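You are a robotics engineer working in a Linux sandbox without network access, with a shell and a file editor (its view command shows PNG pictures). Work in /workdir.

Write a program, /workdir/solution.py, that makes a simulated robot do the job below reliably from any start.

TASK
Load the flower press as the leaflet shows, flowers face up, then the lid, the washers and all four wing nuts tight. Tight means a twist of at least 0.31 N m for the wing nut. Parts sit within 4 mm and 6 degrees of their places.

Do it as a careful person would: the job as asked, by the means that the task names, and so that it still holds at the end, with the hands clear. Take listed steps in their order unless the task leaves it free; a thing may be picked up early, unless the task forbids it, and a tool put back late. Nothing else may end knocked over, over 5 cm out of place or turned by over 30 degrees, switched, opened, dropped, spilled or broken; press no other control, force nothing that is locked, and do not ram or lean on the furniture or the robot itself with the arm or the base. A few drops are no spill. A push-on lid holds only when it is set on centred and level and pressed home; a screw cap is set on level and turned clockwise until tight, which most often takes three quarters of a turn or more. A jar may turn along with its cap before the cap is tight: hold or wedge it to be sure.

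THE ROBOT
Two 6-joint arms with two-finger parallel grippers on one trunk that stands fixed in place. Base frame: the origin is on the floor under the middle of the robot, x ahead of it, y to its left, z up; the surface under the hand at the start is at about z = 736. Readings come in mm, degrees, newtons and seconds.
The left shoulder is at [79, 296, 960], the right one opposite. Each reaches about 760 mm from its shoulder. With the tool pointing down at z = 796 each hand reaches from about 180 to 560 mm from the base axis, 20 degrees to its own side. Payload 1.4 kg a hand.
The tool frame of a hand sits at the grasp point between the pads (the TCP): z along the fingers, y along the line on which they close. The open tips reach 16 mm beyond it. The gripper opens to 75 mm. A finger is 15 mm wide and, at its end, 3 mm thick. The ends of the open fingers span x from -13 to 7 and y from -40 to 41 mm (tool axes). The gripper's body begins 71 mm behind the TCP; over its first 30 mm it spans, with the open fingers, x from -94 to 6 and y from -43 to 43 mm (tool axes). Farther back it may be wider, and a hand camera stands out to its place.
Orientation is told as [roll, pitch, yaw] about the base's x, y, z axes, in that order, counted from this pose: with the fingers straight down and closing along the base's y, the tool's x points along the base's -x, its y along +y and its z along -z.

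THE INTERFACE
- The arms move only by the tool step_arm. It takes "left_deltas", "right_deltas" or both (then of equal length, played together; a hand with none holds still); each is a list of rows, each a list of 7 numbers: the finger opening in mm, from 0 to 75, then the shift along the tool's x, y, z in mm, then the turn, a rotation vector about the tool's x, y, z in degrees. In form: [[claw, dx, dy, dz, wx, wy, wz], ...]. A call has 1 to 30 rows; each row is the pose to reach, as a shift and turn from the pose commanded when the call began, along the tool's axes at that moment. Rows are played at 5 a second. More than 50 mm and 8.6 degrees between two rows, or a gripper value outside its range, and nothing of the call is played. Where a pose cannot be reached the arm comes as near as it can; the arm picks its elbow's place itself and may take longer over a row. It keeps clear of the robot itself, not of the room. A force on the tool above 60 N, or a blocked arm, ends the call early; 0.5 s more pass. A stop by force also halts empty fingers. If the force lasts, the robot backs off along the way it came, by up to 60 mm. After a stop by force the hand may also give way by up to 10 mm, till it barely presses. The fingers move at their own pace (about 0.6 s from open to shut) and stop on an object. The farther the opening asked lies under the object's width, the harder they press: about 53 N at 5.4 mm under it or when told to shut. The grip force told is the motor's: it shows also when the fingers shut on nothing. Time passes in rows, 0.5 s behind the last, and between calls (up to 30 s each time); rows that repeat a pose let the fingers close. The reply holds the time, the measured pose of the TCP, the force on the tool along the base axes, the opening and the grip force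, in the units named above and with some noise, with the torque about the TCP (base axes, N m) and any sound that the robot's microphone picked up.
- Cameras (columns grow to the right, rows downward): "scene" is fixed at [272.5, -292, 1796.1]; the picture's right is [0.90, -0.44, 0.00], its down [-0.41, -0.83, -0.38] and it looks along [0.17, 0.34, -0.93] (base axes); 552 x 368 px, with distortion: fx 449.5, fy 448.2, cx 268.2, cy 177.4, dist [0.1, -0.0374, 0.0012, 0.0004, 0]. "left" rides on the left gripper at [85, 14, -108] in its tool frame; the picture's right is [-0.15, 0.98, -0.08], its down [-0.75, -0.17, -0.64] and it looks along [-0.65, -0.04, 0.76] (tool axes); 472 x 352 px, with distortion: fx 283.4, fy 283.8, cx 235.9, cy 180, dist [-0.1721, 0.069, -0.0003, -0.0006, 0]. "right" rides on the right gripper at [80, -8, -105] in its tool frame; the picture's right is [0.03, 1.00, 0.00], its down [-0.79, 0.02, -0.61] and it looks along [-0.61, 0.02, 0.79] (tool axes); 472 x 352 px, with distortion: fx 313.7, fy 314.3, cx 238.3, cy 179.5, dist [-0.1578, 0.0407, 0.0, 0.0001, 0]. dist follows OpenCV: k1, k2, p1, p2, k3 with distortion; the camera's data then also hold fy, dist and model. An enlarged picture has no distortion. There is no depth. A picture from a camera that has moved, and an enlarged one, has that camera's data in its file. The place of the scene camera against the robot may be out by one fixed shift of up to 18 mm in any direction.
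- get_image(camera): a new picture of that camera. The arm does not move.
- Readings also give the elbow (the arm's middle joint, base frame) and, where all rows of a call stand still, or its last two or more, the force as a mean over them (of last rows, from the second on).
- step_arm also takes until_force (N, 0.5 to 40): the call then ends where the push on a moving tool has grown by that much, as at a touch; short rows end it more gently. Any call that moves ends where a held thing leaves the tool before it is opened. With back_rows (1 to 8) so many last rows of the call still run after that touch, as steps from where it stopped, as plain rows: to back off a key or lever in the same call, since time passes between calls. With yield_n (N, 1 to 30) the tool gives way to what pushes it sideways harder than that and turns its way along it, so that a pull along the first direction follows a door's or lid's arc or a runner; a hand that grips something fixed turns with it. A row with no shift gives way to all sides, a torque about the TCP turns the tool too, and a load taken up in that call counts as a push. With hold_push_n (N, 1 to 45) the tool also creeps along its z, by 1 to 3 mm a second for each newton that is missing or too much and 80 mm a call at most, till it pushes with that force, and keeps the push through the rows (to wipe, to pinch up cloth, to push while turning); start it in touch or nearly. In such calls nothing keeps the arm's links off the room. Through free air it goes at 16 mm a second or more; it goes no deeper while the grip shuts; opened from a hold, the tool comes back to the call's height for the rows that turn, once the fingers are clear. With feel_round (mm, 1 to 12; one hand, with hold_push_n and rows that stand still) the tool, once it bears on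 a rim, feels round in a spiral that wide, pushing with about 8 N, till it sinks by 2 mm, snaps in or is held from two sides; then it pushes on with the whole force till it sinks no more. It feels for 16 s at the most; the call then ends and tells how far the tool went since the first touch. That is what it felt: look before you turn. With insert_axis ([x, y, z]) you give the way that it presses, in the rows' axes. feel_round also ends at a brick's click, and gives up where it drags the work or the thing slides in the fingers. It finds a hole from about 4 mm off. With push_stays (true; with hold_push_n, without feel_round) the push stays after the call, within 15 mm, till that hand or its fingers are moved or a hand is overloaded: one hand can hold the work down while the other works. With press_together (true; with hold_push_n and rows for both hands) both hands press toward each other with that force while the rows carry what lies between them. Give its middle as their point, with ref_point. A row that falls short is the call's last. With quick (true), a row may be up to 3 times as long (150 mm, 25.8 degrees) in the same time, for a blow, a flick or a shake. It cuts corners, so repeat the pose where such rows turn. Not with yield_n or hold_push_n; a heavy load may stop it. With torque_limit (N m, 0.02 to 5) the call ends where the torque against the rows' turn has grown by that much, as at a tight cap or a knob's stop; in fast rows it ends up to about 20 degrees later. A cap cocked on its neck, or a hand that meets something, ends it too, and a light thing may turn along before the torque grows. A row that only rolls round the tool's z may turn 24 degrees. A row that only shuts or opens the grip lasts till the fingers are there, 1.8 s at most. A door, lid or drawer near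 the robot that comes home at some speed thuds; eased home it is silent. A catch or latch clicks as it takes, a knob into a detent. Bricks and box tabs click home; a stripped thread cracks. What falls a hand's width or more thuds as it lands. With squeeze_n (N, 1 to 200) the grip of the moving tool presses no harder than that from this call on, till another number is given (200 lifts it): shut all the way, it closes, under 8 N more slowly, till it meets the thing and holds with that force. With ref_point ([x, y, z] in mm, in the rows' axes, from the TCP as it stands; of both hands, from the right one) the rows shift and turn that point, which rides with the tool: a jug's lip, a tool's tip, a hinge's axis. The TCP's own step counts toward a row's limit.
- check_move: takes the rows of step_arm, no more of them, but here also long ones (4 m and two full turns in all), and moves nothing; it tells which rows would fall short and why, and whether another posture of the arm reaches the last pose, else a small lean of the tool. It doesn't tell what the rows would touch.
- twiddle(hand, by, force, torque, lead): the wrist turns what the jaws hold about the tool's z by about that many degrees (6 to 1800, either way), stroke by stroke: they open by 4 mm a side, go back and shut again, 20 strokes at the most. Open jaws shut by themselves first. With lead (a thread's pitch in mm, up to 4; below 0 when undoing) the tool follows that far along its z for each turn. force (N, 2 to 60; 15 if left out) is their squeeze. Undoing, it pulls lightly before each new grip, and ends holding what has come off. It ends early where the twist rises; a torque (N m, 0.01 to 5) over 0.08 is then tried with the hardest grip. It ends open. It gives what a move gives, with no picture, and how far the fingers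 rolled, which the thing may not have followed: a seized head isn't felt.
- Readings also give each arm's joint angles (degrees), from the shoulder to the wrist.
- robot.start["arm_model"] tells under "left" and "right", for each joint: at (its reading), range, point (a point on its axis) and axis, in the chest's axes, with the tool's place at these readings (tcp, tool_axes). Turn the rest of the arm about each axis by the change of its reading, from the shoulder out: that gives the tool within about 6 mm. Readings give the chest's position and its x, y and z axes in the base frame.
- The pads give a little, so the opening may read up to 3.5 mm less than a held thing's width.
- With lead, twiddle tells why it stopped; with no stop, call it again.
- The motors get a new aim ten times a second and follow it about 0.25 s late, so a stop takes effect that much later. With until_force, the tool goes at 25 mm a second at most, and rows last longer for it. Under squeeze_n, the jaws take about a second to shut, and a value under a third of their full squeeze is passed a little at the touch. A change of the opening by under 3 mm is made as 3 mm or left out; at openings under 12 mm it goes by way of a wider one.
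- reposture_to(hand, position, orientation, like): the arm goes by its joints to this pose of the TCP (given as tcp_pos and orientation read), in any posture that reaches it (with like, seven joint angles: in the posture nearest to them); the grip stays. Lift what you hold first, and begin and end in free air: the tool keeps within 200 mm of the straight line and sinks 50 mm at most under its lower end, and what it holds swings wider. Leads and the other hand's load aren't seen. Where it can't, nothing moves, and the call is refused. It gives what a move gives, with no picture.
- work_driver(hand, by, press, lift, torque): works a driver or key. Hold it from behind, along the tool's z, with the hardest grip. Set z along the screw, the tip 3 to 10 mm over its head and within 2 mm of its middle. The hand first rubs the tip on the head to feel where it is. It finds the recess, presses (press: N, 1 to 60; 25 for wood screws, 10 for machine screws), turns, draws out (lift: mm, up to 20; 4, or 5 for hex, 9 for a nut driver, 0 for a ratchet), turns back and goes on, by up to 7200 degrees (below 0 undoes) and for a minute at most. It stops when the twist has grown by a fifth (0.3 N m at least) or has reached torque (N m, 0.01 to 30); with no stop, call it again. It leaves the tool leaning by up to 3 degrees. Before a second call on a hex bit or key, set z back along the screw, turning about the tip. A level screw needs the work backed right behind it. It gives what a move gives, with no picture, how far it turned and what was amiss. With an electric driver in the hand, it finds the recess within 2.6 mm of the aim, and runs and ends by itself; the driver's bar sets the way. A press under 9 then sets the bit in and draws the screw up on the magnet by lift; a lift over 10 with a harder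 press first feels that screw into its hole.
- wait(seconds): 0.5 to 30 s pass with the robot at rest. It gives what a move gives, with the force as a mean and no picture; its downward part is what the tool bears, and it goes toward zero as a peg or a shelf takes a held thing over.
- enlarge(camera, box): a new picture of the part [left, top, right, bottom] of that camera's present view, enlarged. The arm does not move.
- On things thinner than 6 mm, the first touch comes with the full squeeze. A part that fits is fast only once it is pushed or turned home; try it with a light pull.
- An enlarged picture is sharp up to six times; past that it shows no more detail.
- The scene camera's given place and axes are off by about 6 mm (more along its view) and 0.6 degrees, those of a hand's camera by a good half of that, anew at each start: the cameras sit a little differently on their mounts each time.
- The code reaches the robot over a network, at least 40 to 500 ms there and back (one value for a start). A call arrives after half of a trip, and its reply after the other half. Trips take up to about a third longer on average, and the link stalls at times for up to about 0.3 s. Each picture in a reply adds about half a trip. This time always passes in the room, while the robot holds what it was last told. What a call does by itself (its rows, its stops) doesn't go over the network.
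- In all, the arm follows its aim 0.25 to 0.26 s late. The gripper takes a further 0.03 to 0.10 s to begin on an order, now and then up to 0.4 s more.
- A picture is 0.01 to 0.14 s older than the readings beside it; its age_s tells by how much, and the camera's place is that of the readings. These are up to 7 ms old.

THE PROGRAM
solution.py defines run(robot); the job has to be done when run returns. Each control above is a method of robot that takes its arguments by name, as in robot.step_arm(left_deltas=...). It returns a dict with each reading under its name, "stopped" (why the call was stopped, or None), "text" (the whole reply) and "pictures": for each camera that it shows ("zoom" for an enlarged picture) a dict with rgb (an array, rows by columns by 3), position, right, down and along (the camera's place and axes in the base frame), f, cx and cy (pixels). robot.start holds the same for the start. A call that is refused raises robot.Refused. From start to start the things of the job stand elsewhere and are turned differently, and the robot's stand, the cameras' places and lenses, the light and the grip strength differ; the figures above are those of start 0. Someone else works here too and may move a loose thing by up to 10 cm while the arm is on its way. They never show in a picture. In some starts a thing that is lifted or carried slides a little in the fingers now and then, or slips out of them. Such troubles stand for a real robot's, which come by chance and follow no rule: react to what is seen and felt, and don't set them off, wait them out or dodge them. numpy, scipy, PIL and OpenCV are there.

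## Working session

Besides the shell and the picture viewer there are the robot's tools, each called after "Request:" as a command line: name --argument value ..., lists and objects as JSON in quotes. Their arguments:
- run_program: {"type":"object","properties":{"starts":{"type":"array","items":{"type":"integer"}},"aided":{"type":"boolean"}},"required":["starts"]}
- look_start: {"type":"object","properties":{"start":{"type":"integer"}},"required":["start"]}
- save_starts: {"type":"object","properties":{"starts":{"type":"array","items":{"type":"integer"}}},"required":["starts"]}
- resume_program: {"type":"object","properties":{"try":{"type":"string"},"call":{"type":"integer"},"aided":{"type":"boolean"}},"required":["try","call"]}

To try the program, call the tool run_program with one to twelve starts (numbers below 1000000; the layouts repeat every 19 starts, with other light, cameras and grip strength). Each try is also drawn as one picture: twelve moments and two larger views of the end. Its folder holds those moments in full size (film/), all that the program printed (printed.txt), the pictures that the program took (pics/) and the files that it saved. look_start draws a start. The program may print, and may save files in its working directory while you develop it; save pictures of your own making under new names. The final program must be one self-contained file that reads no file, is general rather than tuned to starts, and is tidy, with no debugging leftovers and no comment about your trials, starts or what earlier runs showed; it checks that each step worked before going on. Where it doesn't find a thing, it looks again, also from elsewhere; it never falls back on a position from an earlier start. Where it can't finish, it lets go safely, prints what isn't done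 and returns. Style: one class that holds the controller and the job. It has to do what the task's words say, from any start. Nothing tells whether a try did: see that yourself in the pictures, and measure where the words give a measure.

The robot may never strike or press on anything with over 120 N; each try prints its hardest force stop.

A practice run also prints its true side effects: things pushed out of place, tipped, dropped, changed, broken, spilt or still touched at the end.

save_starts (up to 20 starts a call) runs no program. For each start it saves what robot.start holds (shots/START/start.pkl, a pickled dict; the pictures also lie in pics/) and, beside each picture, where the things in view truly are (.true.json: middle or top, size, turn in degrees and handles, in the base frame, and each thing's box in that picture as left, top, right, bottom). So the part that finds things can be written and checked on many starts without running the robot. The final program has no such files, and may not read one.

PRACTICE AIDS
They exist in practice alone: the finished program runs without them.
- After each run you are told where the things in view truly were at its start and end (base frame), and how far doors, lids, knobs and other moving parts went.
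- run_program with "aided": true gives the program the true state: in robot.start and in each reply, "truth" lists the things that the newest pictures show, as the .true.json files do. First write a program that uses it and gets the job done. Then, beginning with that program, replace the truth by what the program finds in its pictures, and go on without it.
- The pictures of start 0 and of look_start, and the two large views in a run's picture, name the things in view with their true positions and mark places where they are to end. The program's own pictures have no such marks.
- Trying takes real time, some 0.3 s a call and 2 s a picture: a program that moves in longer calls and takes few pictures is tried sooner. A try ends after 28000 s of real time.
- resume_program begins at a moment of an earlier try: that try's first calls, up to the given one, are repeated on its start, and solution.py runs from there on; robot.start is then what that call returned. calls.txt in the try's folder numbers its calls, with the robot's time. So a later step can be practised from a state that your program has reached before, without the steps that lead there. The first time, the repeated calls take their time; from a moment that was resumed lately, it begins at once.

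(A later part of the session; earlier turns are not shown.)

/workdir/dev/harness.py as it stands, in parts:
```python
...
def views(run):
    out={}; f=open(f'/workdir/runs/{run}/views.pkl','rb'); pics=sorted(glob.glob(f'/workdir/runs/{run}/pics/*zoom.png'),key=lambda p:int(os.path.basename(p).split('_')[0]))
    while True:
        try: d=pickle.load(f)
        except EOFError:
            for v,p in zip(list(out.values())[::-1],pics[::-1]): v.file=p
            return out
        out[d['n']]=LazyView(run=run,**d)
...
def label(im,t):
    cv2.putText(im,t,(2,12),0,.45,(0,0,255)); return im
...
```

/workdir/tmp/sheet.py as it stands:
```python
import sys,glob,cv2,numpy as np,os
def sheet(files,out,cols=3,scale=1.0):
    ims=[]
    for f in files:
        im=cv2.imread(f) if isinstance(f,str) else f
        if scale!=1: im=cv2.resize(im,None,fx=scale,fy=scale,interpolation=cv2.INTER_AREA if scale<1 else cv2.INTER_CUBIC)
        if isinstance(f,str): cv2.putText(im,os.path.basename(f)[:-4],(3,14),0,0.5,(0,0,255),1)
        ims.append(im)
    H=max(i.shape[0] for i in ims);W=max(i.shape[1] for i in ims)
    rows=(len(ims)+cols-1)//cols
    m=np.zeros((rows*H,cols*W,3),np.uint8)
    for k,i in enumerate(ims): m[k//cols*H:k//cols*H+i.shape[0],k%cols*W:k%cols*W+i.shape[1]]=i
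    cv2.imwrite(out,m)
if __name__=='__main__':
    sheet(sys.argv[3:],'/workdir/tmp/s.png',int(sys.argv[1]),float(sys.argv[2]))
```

View /workdir/tmp/s.png

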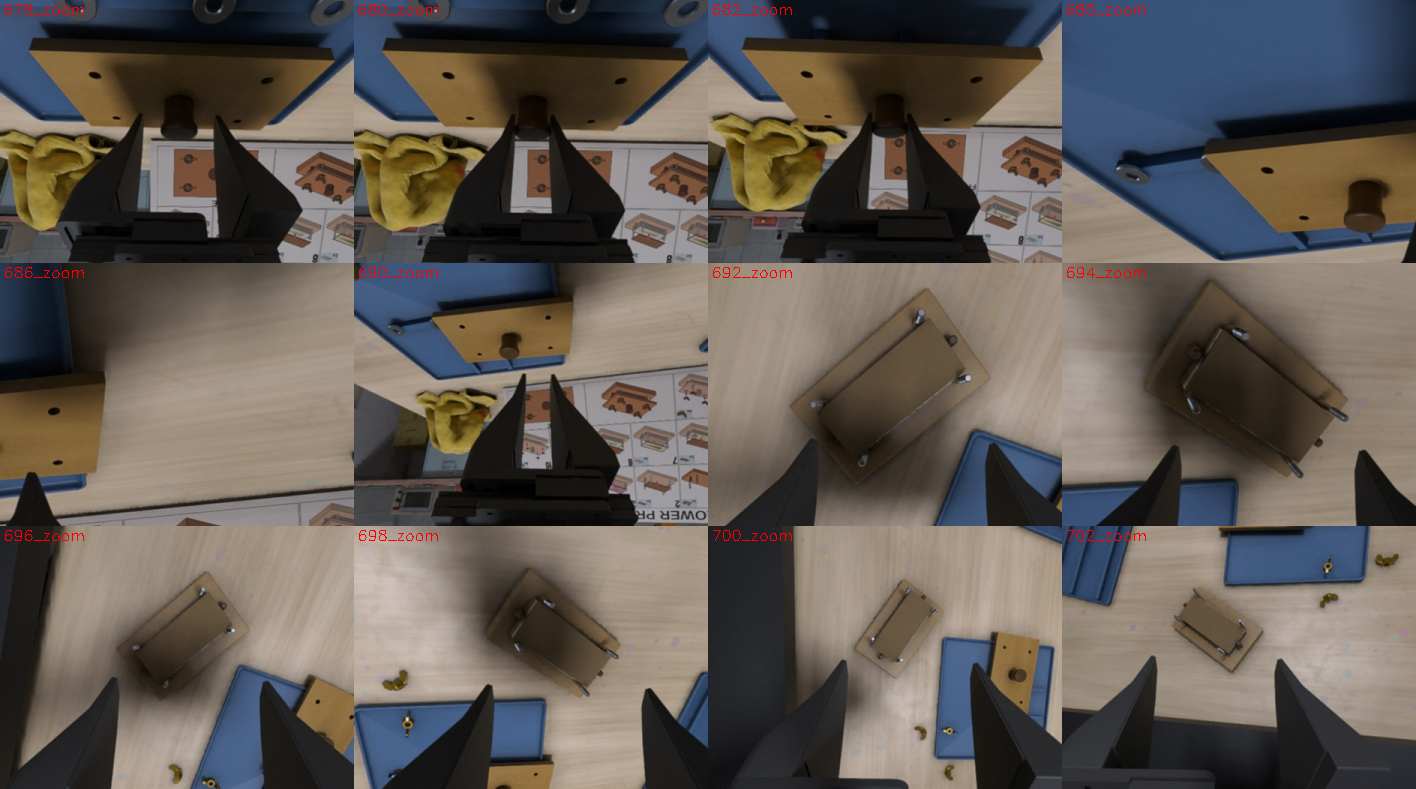

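```bash
cd /workdir && for i in 0 1 2 3 4 5 6 8; do echo "== $i"; grep -E "^  \[" runs/028_start$i/log.txt | cut -c1-200 | head -12; done; sed -n '/CK nut 1025/,$p' runs/028_start2/log.txt | cut -c1-220 | head -70
```

```text
== 0
  [631 step_arm] ['stopped in row 7 (right hand): the held thing left the tool; the commanded pose is now the measured one']
== 1
== 2
  [983 step_arm] ['stopped in row 10 (right hand): the held thing left the tool; the commanded pose is now the measured one']
== 3
== 4
== 5
  [479 step_arm] ['left hand out of reach, approached as far as the arm can: row 25 (row 25: joint 6 at its end (1 is at the shoulder); short by 12.0 mm and 21.0 degrees)']
== 6
  [1218 step_arm] ['right hand out of reach, approached as far as the arm can: row 24 (row 24: the arm would meet the other arm; short by 3.0 mm and 0.0 degrees)']
  [1220 step_arm] ['right hand out of reach, approached as far as the arm can: row 2 (row 2: the arm would meet the other arm; short by 68.0 mm and 8.0 degrees)']
  [1222 step_arm] ['right hand out of reach, approached as far as the arm can: row 2 (row 2: the arm would meet the other arm; short by 72.0 mm and 8.0 degrees)']
  [1224 step_arm] ['right hand out of reach, approached as far as the arm can: row 2 (row 2: the arm would meet the other arm; short by 69.0 mm and 8.0 degrees)']
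  [1226 step_arm] ['right hand out of reach, approached as far as the arm can: row 2 (row 2: the arm would meet the other arm; short by 71.0 mm and 8.0 degrees)']
  [1228 step_arm] ['right hand out of reach, approached as far as the arm can: row 2 (row 2: the arm would meet the other arm; short by 73.0 mm and 8.0 degrees)']
  [1230 step_arm] ['right hand out of reach, approached as far as the arm can: row 2 (row 2: the arm would meet the other arm; short by 74.0 mm and 8.0 degrees)']
  [1232 step_arm] ['right hand out of reach, approached as far as the arm can: row 2 (row 2: the arm would meet the other arm; short by 73.0 mm and 8.0 degrees)']
  [1234 step_arm] ['right hand out of reach, approached as far as the arm can: row 2 (row 2: the arm would meet the other arm; short by 73.0 mm and 8.0 degrees)']
  [1236 step_arm] ['right hand out of reach, approached as far as the arm can: row 2 (row 2: the arm would meet the other arm; short by 73.0 mm and 8.0 degrees)']
  [1238 step_arm] ['right hand out of reach, approached as far as the arm can: row 2 (row 2: the arm would meet the other arm; short by 73.0 mm and 8.0 degrees)']
  [1240 step_arm] ['right hand out of reach, approached as far as the arm can: row 2 (row 2: the arm would meet the other arm; short by 72.0 mm and 8.0 degrees)']
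== 8
CK nut 1025 t=1532 real=1518
grasp nut [399.31 -64.21 745.01] None
   spot nut 0.40 0.69 [398.57 -63.17 744.56] 91 94
grasp nut [398.57 -63.17 744.56] None
   spot nut 0.37 0.67 [398.34 -63.89 744.66] 92 94
grasp nut [398.34 -63.89 744.66] None
   spot nut 0.40 0.68 [398.61 -63.78 744.62] 91 94
grasp nut [398.61 -63.78 744.62] None
   spot nut 0.39 0.69 [398.52 -64.03 744.85] 92 93
grasp nut [398.52 -64.03 744.85] None
   spot nut 0.40 0.68 [398.83 -63.99 744.95] 93 92
grasp nut [398.83 -63.99 744.95] None
   spot nut 0.39 0.67 [398.52 -63.72 744.64] 91 94
grasp nut [398.52 -63.72 744.64] None
   spot nut 0.38 0.71 [398.42 -62.02 744.82] 86 92
grasp nut [398.42 -62.02 744.82] None
   spot nut 0.39 0.67 [398.6  -64.06 744.95] 93 92
grasp nut [398.6  -64.06 744.95] None
   spot nut 0.38 0.71 [398.58 -62.06 744.89] 86 92
grasp nut [398.58 -62.06 744.89] None
   spot nut 0.38 0.70 [398.37 -62.11 744.91] 86 92
grasp nut [398.37 -62.11 744.91] None
   spot nut 0.39 0.68 [398.6  -63.62 744.76] 92 93
grasp nut [398.6  -63.62 744.76] None
   spot nut 0.36 0.69 [398.72 -63.87 744.89] 92 93
grasp nut [398.72 -63.87 744.89] None
   spot nut 0.38 0.69 [398.66 -63.46 744.53] 90 94
grasp nut [398.66 -63.46 744.53] None
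   spot nut 0.37 0.71 [398.49 -62.33 744.88] 86 92
Traceback (most recent call last):
  File "/workdir/dev/harness.py", line 44, in job
    for f in [s.calibrate,s.get_to_know,s.arrange,s.load_cards,s.close_press,s.fasten][first:last]: f(); s.mark('STEP '+f.__name__)
                                                                                                    ~^^
  File "/workdir/dev/fp.py", line 1966, in fasten
    self.fill_studs("nut", self.STARTED)
    ~~~~~~~~~~~~~~~^^^^^^^^^^^^^^^^^^^^^
  File "/workdir/dev/fp.py", line 1949, in fill_studs
    self.install(kind, (*stud, height))
    ~~~~~~~~~~~~^^^^^^^^^^^^^^^^^^^^^^^
  File "/workdir/dev/fp.py", line 1622, in install
    arm = self.fetch(kind, face, lambda *how: best_seat(*how)[0])
  File "/workdir/dev/fp.py", line 1433, in fetch
    raise RuntimeError(f"no {face or kind} could be {'picked up' if choice else 'found'}")
RuntimeError: no nut could be picked up
CK fail 1082 t=1636 real=1607
```

```bash
cd /workdir && sed -n '/CK nut 1070/,$p' runs/028_start5/log.txt | cut -c1-200 | head -50
```

```text
CK nut 1070 t=1408 real=1560
   spot nut 0.33 0.56 [335.61  55.69 749.46] -120 98
   spot nut 0.32 0.58 [328.57  46.31 749.27] -121 99
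   spot nut 0.30 0.56 [332.38  50.86 749.31] -129 99
   spot nut 0.29 0.58 [337.47  57.19 749.39] -127 99
   spot nut 0.28 0.61 [329.91  46.49 749.33] -129 99
grasp nut [329.91  46.49 749.33] None
   spot nut 0.36 0.49 [337.54  59.41 802.17] -118 95
   spot nut 0.35 0.48 [334.86  55.33 802.05] -124 95
   spot nut 0.32 0.47 [341.44  63.98 801.78] -129 97
   spot nut 0.32 0.38 [328.52  47.04 801.83] -120 97
   spot nut 0.31 0.40 [318.24  32.54 802.  ] -122 96
   spot nut 0.31 0.44 [314.94  28.1  802.08] -123 95
   spot nut 0.34 0.64 [343.38  63.63 748.79] -129 119
grasp nut [343.38  63.63 748.79] None
   spot nut 0.31 0.52 [355.17  60.14 801.46] -102 98
   spot nut 0.27 0.43 [339.72  63.37 801.74] -120 97
   spot nut 0.27 0.46 [344.44  68.52 801.96] -120 96
   spot nut 0.27 0.49 [349.47  67.71 801.21] -38 118
   spot nut 0.25 0.45 [337.02  59.49 802.03] -118 96
   spot nut 0.25 0.42 [347.51  73.14 802.11] -122 95
   spot nut 0.36 0.54 [348.29  70.89 749.06] -132 117
   spot nut 0.31 0.43 [342.51  75.   748.75] -130 119
   spot nut 0.31 0.58 [346.34  66.71 748.55] -132 121
grasp nut [346.34  66.71 748.55] None
   spot nut 0.31 0.56 [355.34  61.35 801.5 ] -104 98
   spot nut 0.29 0.44 [340.89  64.43 801.9 ] -119 96
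   spot nut 0.27 0.50 [353.26  62.   801.82] -111 97
   spot nut 0.26 0.52 [349.9   68.6  801.12] -38 118
   spot nut 0.26 0.44 [345.45  70.07 801.98] -119 96
   spot nut 0.26 0.48 [334.23  54.45 801.89] -122 97
   spot nut 0.36 0.53 [348.74  71.43 748.89] -132 118
   spot nut 0.31 0.63 [342.21  61.89 748.65] -130 120
grasp nut [335.08  52.3  748.69] None
   spot nut 0.36 0.59 [343.79  68.47 749.35] -129 99
grasp nut [333.29  54.   749.46] None
   spot nut 0.31 0.62 [344.82  69.6  749.38] -124 99
grasp nut [333.52  54.16 749.41] None
   spot nut 0.31 0.62 [331.48  51.34 749.33] -129 99
grasp nut [331.48  51.34 749.33] None
   spot nut 0.31 0.59 [317.62  33.33 749.44] -123 98
grasp nut [321.36  38.7  749.38] None
   spot nut 0.26 0.61 [316.19  30.2  749.73] -130 96
grasp nut [336.35  57.89 749.71] None
   spot nut 0.25 0.58 [344.43  68.6  749.6 ] -123 97
   spot nut 0.24 0.57 [333.49  53.86 752.16] -133 1
   spot nut 0.23 0.63 [325.87  43.15 749.42] -125 98
grasp nut [325.87  43.15 749.42] None
   spot nut 0.27 0.56 [318.32  32.44 749.45] -133 98
   spot nut 0.26 0.59 [334.31  54.63 749.71] -130 96
```

```bash
cd /workdir; sed -n '/CK STEP load_cards/,/1222 step_arm/p' runs/028_start6/log.txt | cut -c1-190 | awk 'NR<=70'; echo ...; sed -n '/CK STEP load_cards/,/1222 step_arm/p' runs/028_start6/log.txt | cut -c1-190 | grep -E "gate|spot|grasp" | head -60
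```

```text
CK STEP load_cards 746 t=1050 real=1179
grasp lid [ 528.52 -259.36  771.91] ('right', [(0, 0, 17), 255, 0, 0, 0], 50, '6.2')
   spot lid 0.39 0.93 [ 528.22 -257.4   773.64] 53 1
   settled [-0.18 -0.07 -0.47 -0.12  0.08 -0.05] [ 0.91 61.23 55.23 63.52 90.9  48.5 ]
   settled [-1.62  0.13 -1.88  0.04  0.15  0.12] [ 0.89 61.27 54.9  63.91 91.2  48.59]
   settled [ 0.19  0.37  0.48 -0.11 -0.55 -0.13] [ 0.83 61.24 55.58 63.95 90.91 48.11]
  seized 23.2 [-1.29  1.58 -0.62  0.11  0.57 -0.09]
   held 0.96 1 [ 0.08 -0.1  -0.14 -0.08  0.27 -0.02] 23.8
   held 0.87 1 [-1.08  0.03 -0.55 -0.08 -0.06  0.1 ] 23.8
   bring 72.7 True [-0.37  0.18 -0.28  0.11 -0.   -0.17] 775
   held 0.95 1 [ 1.    0.03  0.5  -0.07  0.07  0.01] 23.8
   off [-2.21  1.58 -0.18  0.02  0.    0.87]
   bring 72.7 True [-0.18  0.14 -0.4  -0.23 -0.2  -0.01] 780
   held 0.95 1 [ 0.03 -0.01 -0.01 -0.07  0.01  0.02] 23.8
   off [ 1.01 -0.23 -0.49 -0.28 -0.16  1.03]
   bring 72.7 True [ 0.38  0.12 -0.29 -0.22  0.2  -0.2 ] 786
   held 0.95 1 [-0.01 -0.02 -0.03 -0.02 -0.    0.03] 23.8
   off [-0.59  1.63 -0.41 -0.23  0.22  0.58]
   bring 72.7 False [-0.14 -0.01  0.26 -0.69  0.06 -0.03] 800
   held 0.95 1 [-0.04 -0.01  0.03  0.02  0.01  0.08] 23.8
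   off [ 0.8  -0.89  0.19 -0.68  0.04 -0.32]
   bring 72.7 True [ 0.16 -0.33  0.39 -0.48  0.21 -0.12] 804
   held 0.95 1 [ 0.02  0.01 -0.01  0.02 -0.01  0.01] 23.8
   off [-0.52  0.15  0.27 -0.46  0.2   0.27]
   bring 69.2 False [-0.68 -0.84 -2.19 -0.52  0.16  0.01] 813
   bring 61.7 False [-0.33 -1.23 -9.38 -0.5   0.14 -0.07] 815
   held 0.95 1 [-0.14  0.01  0.02 -0.03 -0.24  0.06] 23.8
  gate 0.5 -9.0 [ 0.62  0.21 26.06 -0.09 -0.46  0.19] [-3.5  -3.5   2.3  -0.05 -0.01  0.  ] 818
   bring 74.7 True [-0.23 -0.76  1.42 -0.46  0.45 -0.2 ] 819
   bring 72.7 True [ 0.07 -0.22  0.62 -0.27  0.32  0.01] 821
   held 0.95 1 [ 0.06  0.05 -0.02 -0.08  0.12  0.05] 23.8
   off [-0.45 -0.49  0.54 -0.41  0.29 -0.1 ]
   bring 72.7 True [-0.13 -0.23  0.69 -0.34  0.2  -0.01] 830
   held 0.95 1 [-0.04  0.02 -0.   -0.01 -0.05  0.05] 23.8
   off [-0.54 -0.5   0.63 -0.31  0.24  0.31]
   bring 72.7 True [-0.39 -0.37  0.64 -0.3   0.23  0.12] 835
   held 0.95 1 [ 0.02 -0.01 -0.04 -0.03  0.    0.01] 23.8
   off [-0.5  -0.43  0.53 -0.32  0.25  0.03]
   bring 72.7 True [-0.22 -0.2   0.53 -0.27  0.19  0.03] 849
   held 0.95 1 [-0.03  0.02  0.04 -0.02 -0.01  0.09] 23.8
   off [-0.34 -0.25  0.49 -0.27  0.21  0.11]
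   bring 69.2 False [-1.84 -1.89 -3.14 -0.16 -0.06 -0.  ] 858
   bring 61.7 False [-1.82 -2.26 -9.76 -0.66  0.41  0.01] 860
   held 0.95 1 [-0.05  0.02 -0.01 -0.02 -0.15  0.07] 23.8
  gate 0.9 -9.0 [ 2.47 -0.69 26.46 -0.15 -0.76 -0.3 ] [ 1.9   1.5   3.   -0.12  0.12 -0.02] 863
   bring 74.7 True [ 1.37  0.88  0.71 -0.12 -0.04  0.3 ] 864
   bring 72.7 True [ 0.29  0.34  0.35 -0.43 -0.1  -0.01] 866
   held 0.95 1 [-0.12  0.08 -0.05 -0.2  -0.31  0.07] 23.8
   off [ 0.26 -0.27  0.24 -0.34  0.26 -0.51]
   bring 72.7 True [-0.17 -0.2   0.31 -0.24  0.3   0.07] 872
   held 0.95 1 [-0.02  0.01  0.01 -0.01  0.02  0.03] 23.8
   off [ 0.17 -0.48  0.19 -0.26  0.29  0.13]
   bring 72.7 True [ 0.16 -0.12  0.23 -0.21  0.35 -0.25] 876
   held 0.95 1 [-0.    0.   -0.01 -0.01 -0.    0.01] 23.8
   off [-0.35  0.93  0.06 -0.21  0.36  0.01]
   bring 72.7 True [-0.01  0.3  -0.09 -0.37  0.23  0.2 ] 880
   held 0.95 1 [ 0.01 -0.01 -0.01  0.   -0.    0.01] 23.8
   off [ 0.7  -0.78 -0.19 -0.36  0.23 -0.24]
   bring 72.7 True [-0.26  0.15  0.1  -0.06  0.48 -0.05] 884
   held 0.95 1 [-0.04 -0.    0.06 -0.01  0.01  0.02] 23.8
   off [-1.11  1.21  0.07 -0.08  0.47  0.75]
   bring 69.2 False [-0.98 -1.15 -3.15 -0.57  0.18 -0.06] 893
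   bring 61.7 False [ -1.4   -1.49 -10.42  -0.56   0.17  -0.06] 895
   held 0.95 1 [-0.12  0.   -0.08  0.   -0.27  0.04] 23.8
  gate 1.6 -9.0 [ 2.11  1.5  27.18 -0.1  -0.49  0.6 ] [-2.1  -1.7   3.7   0.06 -0.14 -0.01] 898
   bring 74.7 True [-0.37 -0.34 -0.53 -0.12  0.46 -0.39] 899
   bring 72.7 True [-0.07 -0.35 -0.34  0.05  0.1  -0.12] 904
   held 0.95 1 [ 0.07  0.16  0.01 -0.27  0.17  0.07] 23.8
   off [-1.93  1.16  0.02 -0.27  0.18  1.01]
   bring 72.7 True [-0.21  0.3   0.04 -0.27  0.18 -0.04] 911
...
grasp lid [ 528.52 -259.36  771.91] ('right', [(0, 0, 17), 255, 0, 0, 0], 50, '6.2')
   spot lid 0.39 0.93 [ 528.22 -257.4   773.64] 53 1
  gate 0.5 -9.0 [ 0.62  0.21 26.06 -0.09 -0.46  0.19] [-3.5  -3.5   2.3  -0.05 -0.01  0.  ] 818
  gate 0.9 -9.0 [ 2.47 -0.69 26.46 -0.15 -0.76 -0.3 ] [ 1.9   1.5   3.   -0.12  0.12 -0.02] 863
  gate 1.6 -9.0 [ 2.11  1.5  27.18 -0.1  -0.49  0.6 ] [-2.1  -1.7   3.7   0.06 -0.14 -0.01] 898
  gate 1.6 -9.0 [ 0.66 -1.96 27.16 -0.12 -0.51 -0.1 ] [-5.7  -4.3   1.5   0.02 -0.09 -0.02] 958
  gate 1.9 -9.0 [ 2.17 -0.3  27.5  -0.07 -0.44 -0.04] [-2.9  -3.    0.5   0.06 -0.14  0.  ] 991
  gate 2.4 -9.0 [ 2.72 -0.63 27.95 -0.13 -0.49  0.02] [-4.6  -3.2   3.7  -0.02 -0.05  0.  ] 1053
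  gate 2.0 -9.0 [ 3.43  1.38 27.55 -0.07 -0.53  0.11] [-4.1  -4.3   1.6   0.1  -0.13 -0.03] 1134
  gate 1.3 -9.0 [ 1.1  -2.73 26.88 -0.1  -0.73 -0.04] [-1.5  -2.1   1.8  -0.12  0.08  0.  ] 1175
   spot lid 0.61 0.89 [ 531.26 -259.2   772.32] 51 0
grasp lid [ 531.26 -259.2   772.32] ('right', [(0, 0, 17), 270, 0, 0, 0], 50, '6.4')
   spot lid 0.29 0.92 [ 531.4  -260.2   773.68] 51 1
   spot base 0.42 0.81 [346.59 -14.09 777.64] 55 0
```

```bash
cd /workdir && sed -n '/CK nut 1091/,$p' runs/028_start1/log.txt | cut -c1-170 | grep -E "nut |hub|turned|grasp|spot" | awk 'NR<=40 || NR>=85' | head -75
```

```text
CK nut 1091 t=1476 real=1674
grasp base [343.12 -12.65 783.85] ('left', [(0, 0, 67), 180, 0, 0, 0], 45, '2.8')
   spot base 0.18 0.87 [344.56 -13.28 784.31] 54 0
   spot base 0.47 0.85 [359.24  -7.36 783.66] 109 0
   nut 0.93 0.00 [-51.93 -29.02  66.17] -105.7 press [359.17  -6.69 747.45] 108.6 1115
  hub 11.9 3 1119
   turned -79 [-0.03  0.4   0.46 -0.12 -0.32 -0.59] 11.9 [-0.3  -0.3   0.1   0.05 -0.12  0.04] [250.4  431.02]
   nut 0.92 0.00 [-51.93 -29.02  66.17] 172.8 press [358.42  -7.43 746.98] 108.1 1124
  hub 12.1 101 1127
   turned -79 [-1.81  1.65  0.76  0.21 -0.17 -0.23] 12.1 [ 0.8   0.1  -0.6   0.11 -0.02  0.04] [250.4  431.02]
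   nut 0.92 0.00 [-51.93 -29.02  66.17] 173.4 press [360.96  -8.53 747.08] 106.3 1132
  hub 12.1 100 1135
   turned -79 [-1.69  3.45 -0.19  0.39 -0.24 -0.3 ] 12.1 [ 2.8  -0.5   0.    0.18  0.04  0.06] [250.4  431.02]
   spot base 0.22 0.86 [369.8   -8.6  783.38] 96 0
   nut 0.91 0.00 [-51.93 -29.02  66.17] 175.1 press [369.8   -8.6  745.92] 96.5 1140
  hub 11.7 92 1143
   turned -79 [-0.76 -1.17  0.92 -0.23 -0.31 -0.49] 11.7 [ 2.2   0.1  -0.3   0.22 -0.07  0.05] [250.4  431.02]
   nut 0.91 0.00 [-51.93 -29.02  66.17] -175.4 press [370.54  -8.62 746.38] 95.4 1148
  hub 11.2 100 1151
   turned -80 [-0.43  1.27 -0.28 -0.01 -0.31 -0.36] 11.2 [ 1.5  -0.3   0.8   0.18 -0.06  0.03] [250.4  431.02]
   nut 0.92 0.00 [-51.93 -29.02  66.17] -175.2 press [372.62 -10.44 746.66] 93.2 1156
  hub 11.2 98 1161
   turned -80 [-1.41 -2.59  1.99 -0.45  0.04 -0.66] 11.2 [ 1.3  -0.4   0.4   0.2  -0.14  0.06] [250.4  431.02]
   nut 0.90 0.00 [-51.93 -29.02  66.17] -173.1 press [374.51 -11.57 746.54] 92.9 1166
  hub 11.0 100 1169
   turned -80 [ 1.32  2.33 -1.05  0.35 -0.65 -0.62] 11.0 [ 1.   -1.4   2.2   0.28 -0.26  0.12] [250.4  431.02]
   spot base 0.14 0.44 [362.93 -27.02 783.04] 155 0
   spot base 0.36 0.87 [396.37  -6.91 783.69] 66 0
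grasp base [396.37  -6.91 783.69] ('left', [(0, 0, 67), 150, 0, 0, 0], 45, '3.0')
   spot base 0.25 0.85 [396.89  -6.84 784.21] 66 0
   spot base 0.45 0.84 [362.98  -5.6  783.67] 109 0
   nut 0.90 0.00 [-51.93 -29.02  66.17] -173.1 press [362.27  -5.63 747.31] 109.0 1197
  hub 4.0 116 1200
   turned -79 [ 1.57  0.84 -1.28  0.31 -0.46 -1.62] 4.4 [ 1.1   0.5   0.7   0.03 -0.09  0.21] [247.98 431.72]
   spot base 0.14 0.52 [361.06  -0.31 782.98] 149 0
   spot base 0.41 0.87 [401.84  11.85 783.56] 59 0
grasp base [401.84  11.85 783.56] ('left', [(0, 0, 67), 165, 0, 0, 0], 45, '2.8')
   spot base 0.25 0.86 [402.77  12.1  784.43] 59 0
   spot base 0.46 0.85 [360.5   -3.84 783.68] 109 0
   nut 0.89 0.00 [-51.93 -29.02  66.17] 172.2 press [359.75  -3.57 747.13] 108.9 1230
   turned -79 [-5.2  -4.01  0.55 -0.7   1.   -1.28] 4.2 [ 4.5   1.8   2.   -0.11 -0.07  0.18] [250.27 432.52]
   spot base 0.15 0.31 [427.84  -0.94 783.16] 99 0
   spot base 0.12 0.25 [421.14  -3.32 782.98] 106 0
   spot base 0.25 0.84 [440.84 -87.34 783.33] 98 0
   spot base 0.18 0.49 [436.99 -59.62 783.16] 98 0
   spot base 0.16 0.39 [433.33 -34.71 783.15] 98 0
   spot base 0.16 0.34 [429.03  -4.2  783.13] 98 0
   spot base 0.16 0.44 [407.89 -62.04 783.04] 8 0
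   spot base 0.15 0.19 [437.95  80.18 783.01] -5 0
   spot base 0.28 0.84 [440.84 -87.33 783.33] 98 0
   spot base 0.20 0.37 [433.73 -63.62 783.04] 104 0
   spot base 0.19 0.40 [431.89 -73.32 783.03] 89 0
   spot base 0.18 0.40 [458.38 -54.58 783.05] 8 0
   spot base 0.16 0.22 [454.42 -29.84 783.04] 10 0
   spot base 0.16 0.23 [456.24 -22.04 783.07] 16 0
   spot base 0.27 0.86 [439.68 -84.7  783.02] 98 0
grasp base [439.68 -84.7  783.02] ('right', [(0, 0, 67), 30, 0, 0, 0], 45, '2.9')
   spot base 0.28 0.68 [440.14 -85.2  784.37] 98 0
   spot base 0.31 0.78 [365.81   0.9  783.94] 110 0
   nut 0.82 0.00 [-51.93 -29.02  66.17] -133.0 press [367.85   1.38 748.12] 110.2 1404
  hub 28.6 -23 1407
   turned -78 [ 0.05  0.92  0.33  0.08 -0.59 -0.72] 28.6 [ 2.6   1.8   1.3   0.01 -0.11  0.05] [249.5  430.76]
   nut 0.81 0.00 [-51.93 -29.02  66.17] 171.4 press [366.67   0.19 747.23] 109.7 1412
  hub 28.6 101 1415
   turned -79 [ 0.89  1.    1.66  0.08 -0.6  -0.77] 28.6 [ 1.1   0.9   0.6   0.04 -0.13  0.08] [249.48 430.75]
   nut 0.77 0.00 [-51.93 -29.02  66.17] 171.7 press [365.05  -0.03 747.48] 106.9 1420
  hub 28.2 99 1425
   turned -79 [-1.16  2.36  0.75  0.2  -0.32 -0.43] 28.2 [ 2.9  -0.5  -0.3   0.14  0.    0.06] [249.48 430.75]
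   nut 0.77 0.00 [-51.93 -29.02  66.17] 174.5 press [369.51  -0.3  747.49] 101.4 1430
  hub 27.3 96 1433
   turned -78 [-1.24  2.23  0.59  0.26 -0.42 -0.72] 27.3 [ 3.3   0.7   0.4   0.21 -0.1   0.08] [249.48 430.75]
   spot base 0.17 0.78 [387.06   5.55 783.66] 81 0
   nut 0.80 0.00 [-51.93 -29.02  66.17] -179.9 press [387.06   5.55 746.2 ] 81.2 1438
   nut 0.79 0.00 [-51.93 -29.02  66.17] -179.9 press [384.94   7.57 748.02] 81.6 1441
  hub 4.2 82 1445
```

```bash
cd /workdir && cat > tmp/a.py <<'E'
import sys; sys.path.insert(0,'dev'); sys.path.insert(0,'tmp')
from harness import *
from sheet import sheet
V=views('028_start6')
ks=[k for k in V if 760<k<805]
print(ks)
sheet([label(np.ascontiguousarray(V[k].rgb[...,::-1]),str(k)) for k in ks[:12]],'tmp/s.png',3,1.0)
E
python3 tmp/a.py; sed -n '/CK STEP load_cards/,/CK lid/p' runs/028_start6/log.txt | cut -c1-190 | grep -vE "held|off|bring|row 2 \(row 2" | tail -n +11 | head -70
```

```text
[762, 764, 766, 767, 768, 776, 777, 778, 781, 782, 783, 787, 788, 789, 801, 802, 803]
  gate 1.6 -9.0 [ 0.66 -1.96 27.16 -0.12 -0.51 -0.1 ] [-5.7  -4.3   1.5   0.02 -0.09 -0.02] 958
  gate 1.9 -9.0 [ 2.17 -0.3  27.5  -0.07 -0.44 -0.04] [-2.9  -3.    0.5   0.06 -0.14  0.  ] 991
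  gate 2.4 -9.0 [ 2.72 -0.63 27.95 -0.13 -0.49  0.02] [-4.6  -3.2   3.7  -0.02 -0.05  0.  ] 1053
  gate 2.0 -9.0 [ 3.43  1.38 27.55 -0.07 -0.53  0.11] [-4.1  -4.3   1.6   0.1  -0.13 -0.03] 1134
  gate 1.3 -9.0 [ 1.1  -2.73 26.88 -0.1  -0.73 -0.04] [-1.5  -2.1   1.8  -0.12  0.08  0.  ] 1175
   spot lid 0.61 0.89 [ 531.26 -259.2   772.32] 51 0
grasp lid [ 531.26 -259.2   772.32] ('right', [(0, 0, 17), 270, 0, 0, 0], 50, '6.4')
   spot lid 0.29 0.92 [ 531.4  -260.2   773.68] 51 1
   settled [-0.06 -0.1  -0.46 -0.25 -0.17  0.01] [ 1.38 64.96 48.06 67.28 90.79 35.52]
   settled [-0.02 -0.53 -0.41 -0.25 -0.17 -0.12] [ 1.38 64.96 48.06 67.28 90.79 35.52]
  seized 23.2 [-0.12  0.27  0.29  0.25  0.18  0.15]
   spot base 0.42 0.81 [346.59 -14.09 777.64] 55 0
  [1218 step_arm] ['right hand out of reach, approached as far as the arm can: row 24 (row 24: the arm would meet the other arm; short by 3.0 mm and 0.0 degrees)']
  [1245 step_arm] ['left hand out of reach, approached as far as the arm can: row 11 (row 11: the arm would meet the other arm; short by 4.0 mm and 1.0 degrees)']
  [1248 step_arm] ['left hand out of reach, approached as far as the arm can: row 1 (row 1: the arm would meet the other arm; short by 4.0 mm and 1.0 degrees)']
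   spot base 0.22 0.66 [357.05  12.77 777.84] 62 0
  [1251 step_arm] ['right hand out of reach, approached as far as the arm can: row 1 (row 1: the arm would meet the other arm; short by 4.0 mm and 1.0 degrees)']
  [1253 step_arm] ['right hand out of reach, approached as far as the arm can: row 1 (row 1: the arm would meet the other arm; short by 3.0 mm and 1.0 degrees)']
  [1255 step_arm] ['right hand out of reach, approached as far as the arm can: row 1 (row 1: the arm would meet the other arm; short by 4.0 mm and 1.0 degrees)']
  [1257 step_arm] ['right hand out of reach, approached as far as the arm can: row 1 (row 1: the arm would meet the other arm; short by 3.0 mm and 1.0 degrees)']
  [1259 step_arm] ['right hand out of reach, approached as far as the arm can: row 1 (row 1: the arm would meet the other arm; short by 4.0 mm and 1.0 degrees)']
  [1261 step_arm] ['right hand out of reach, approached as far as the arm can: row 1 (row 1: the arm would meet the other arm; short by 3.0 mm and 1.0 degrees)']
  [1265 step_arm] ['right hand out of reach, approached as far as the arm can: row 1 (row 1: the arm would meet the other arm; short by 4.0 mm and 1.0 degrees)']
  [1267 step_arm] ['right hand out of reach, approached as far as the arm can: row 1 (row 1: the arm would meet the other arm; short by 3.0 mm and 1.0 degrees)']
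  [1269 step_arm] ['right hand out of reach, approached as far as the arm can: row 1 (row 1: the arm would meet the other arm; short by 4.0 mm and 1.0 degrees)']
  [1273 step_arm] ['right hand out of reach, approached as far as the arm can: row 1 (row 1: the arm would meet the other arm; short by 3.0 mm and 1.0 degrees)']
   spot base 0.28 0.86 [368.77  33.71 777.6 ] 62 0
  [1282 step_arm] ['right hand out of reach, approached as far as the arm can: row 14 (row 14: the arm would meet the other arm; short by 5.0 mm and 0.0 degrees)']
  [1309 step_arm] ['right hand out of reach, approached as far as the arm can: row 3 (row 3: the arm would meet the other arm; short by 5.0 mm and 0.0 degrees)']
  gate -2.5 -9.0 [-129.61    1.39   23.02    1.82    6.62    0.34] [-0.7   0.2  -0.4   0.01  0.02  0.  ] 1356
  [1357 step_arm] ['right hand out of reach, approached as far as the arm can: row 3 (row 3: the arm would meet the other arm; short by 5.0 mm and 0.0 degrees)']
  gate -2.4 -9.0 [-130.24    1.68   23.12    1.75    7.08    0.28] [-0.8  -0.7  -1.    0.    0.01  0.02] 1516
  gate -1.3 -9.0 [-130.63    1.94   24.23    1.79    7.69    0.19] [ 0.6  -0.6   0.    0.01  0.03  0.01] 1676
  gate -1.5 -9.0 [-130.86    1.96   24.1     1.69    8.18    0.15] [ 0.1  -0.6  -1.1   0.01  0.01  0.  ] 1836
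  [1899 step_arm] ['right hand out of reach, approached as far as the arm can: row 1 (row 1: the arm would meet the other arm; short by 4.0 mm and 1.0 degrees)']
  [1986 step_arm] ['right hand out of reach, approached as far as the arm can: row 1 (row 1: the arm would meet the other arm; short by 4.0 mm and 0.0 degrees)']
  gate -1.3 -9.0 [-131.13    1.93   24.22    1.62    8.95    0.07] [ 1.   -0.9  -0.1  -0.04  0.03  0.01] 1996
  gate -1.4 -9.0 [-131.55    1.89   24.16    1.48    9.83   -0.03] [-0.5  -0.1  -0.9  -0.01  0.04  0.02] 2156
  [2175 step_arm] ['right hand out of reach, approached as far as the arm can: row 1 (row 1: the arm would meet the other arm; short by 3.0 mm and 0.0 degrees)']
  gate -1.3 -9.0 [-132.01    1.94   24.3     1.43   10.95   -0.18] [ 0.2  -0.5  -1.   -0.01  0.01 -0.03] 2316
  [2323 step_arm] ['right hand out of reach, approached as far as the arm can: row 1 (row 1: the arm would meet the other arm; short by 3.0 mm and 0.0 degrees)']
  [2397 step_arm] ['right hand out of reach, approached as far as the arm can: row 1 (row 1: the arm would meet the other arm; short by 4.0 mm and 0.0 degrees)']
  [2470 step_arm] ['right hand out of reach, approached as far as the arm can: row 1 (row 1: the arm would meet the other arm; short by 3.0 mm and 0.0 degrees)']
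  gate -1.2 -9.0 [-132.6     1.94   24.37    1.35   12.33   -0.35] [ 0.4  -1.2  -0.3  -0.01  0.   -0.02] 2476
  [2479 step_arm] ['right hand out of reach, approached as far as the arm can: row 1 (row 1: the arm would meet the other arm; short by 3.0 mm and 0.0 degrees)']
   spot lid 0.53 0.89 [ 533.08 -260.21  772.31] 50 0
grasp lid [ 533.08 -260.21  772.31] ('right', [(0, 0, 17), 240, 0, 0, 0], 50, '6.6')
   spot lid 0.30 0.90 [ 533.44 -260.39  773.51] 50 1
   settled [ 0.64  0.24  0.1  -0.25 -0.    0.18] [-0.2  58.83 60.1  61.14 90.89 64.99]
   settled [ 0.32  0.27  0.12 -0.25 -0.    0.25] [-0.2  58.83 60.1  61.14 90.89 64.99]
  seized 23.2 [ 0.01 -0.23 -0.23  0.25 -0.02 -0.26]
  gate -0.3 -9.0 [ 1.2  -0.6  25.3  -0.1  -0.29  0.03] [ 1.4   0.    1.5  -0.11  0.11  0.03] 2541
  gate -12.4 -9.0 [-0.59  0.98 13.12  0.01 -0.21  0.03] [-2.5  -2.1  -3.2   0.04 -0.04 -0.02] 2558
   support 0.91
  sits True [ 0.82  0.12  0.66  0.22  0.1  -0.06]
CK lid 2567 t=2937 real=3430
```

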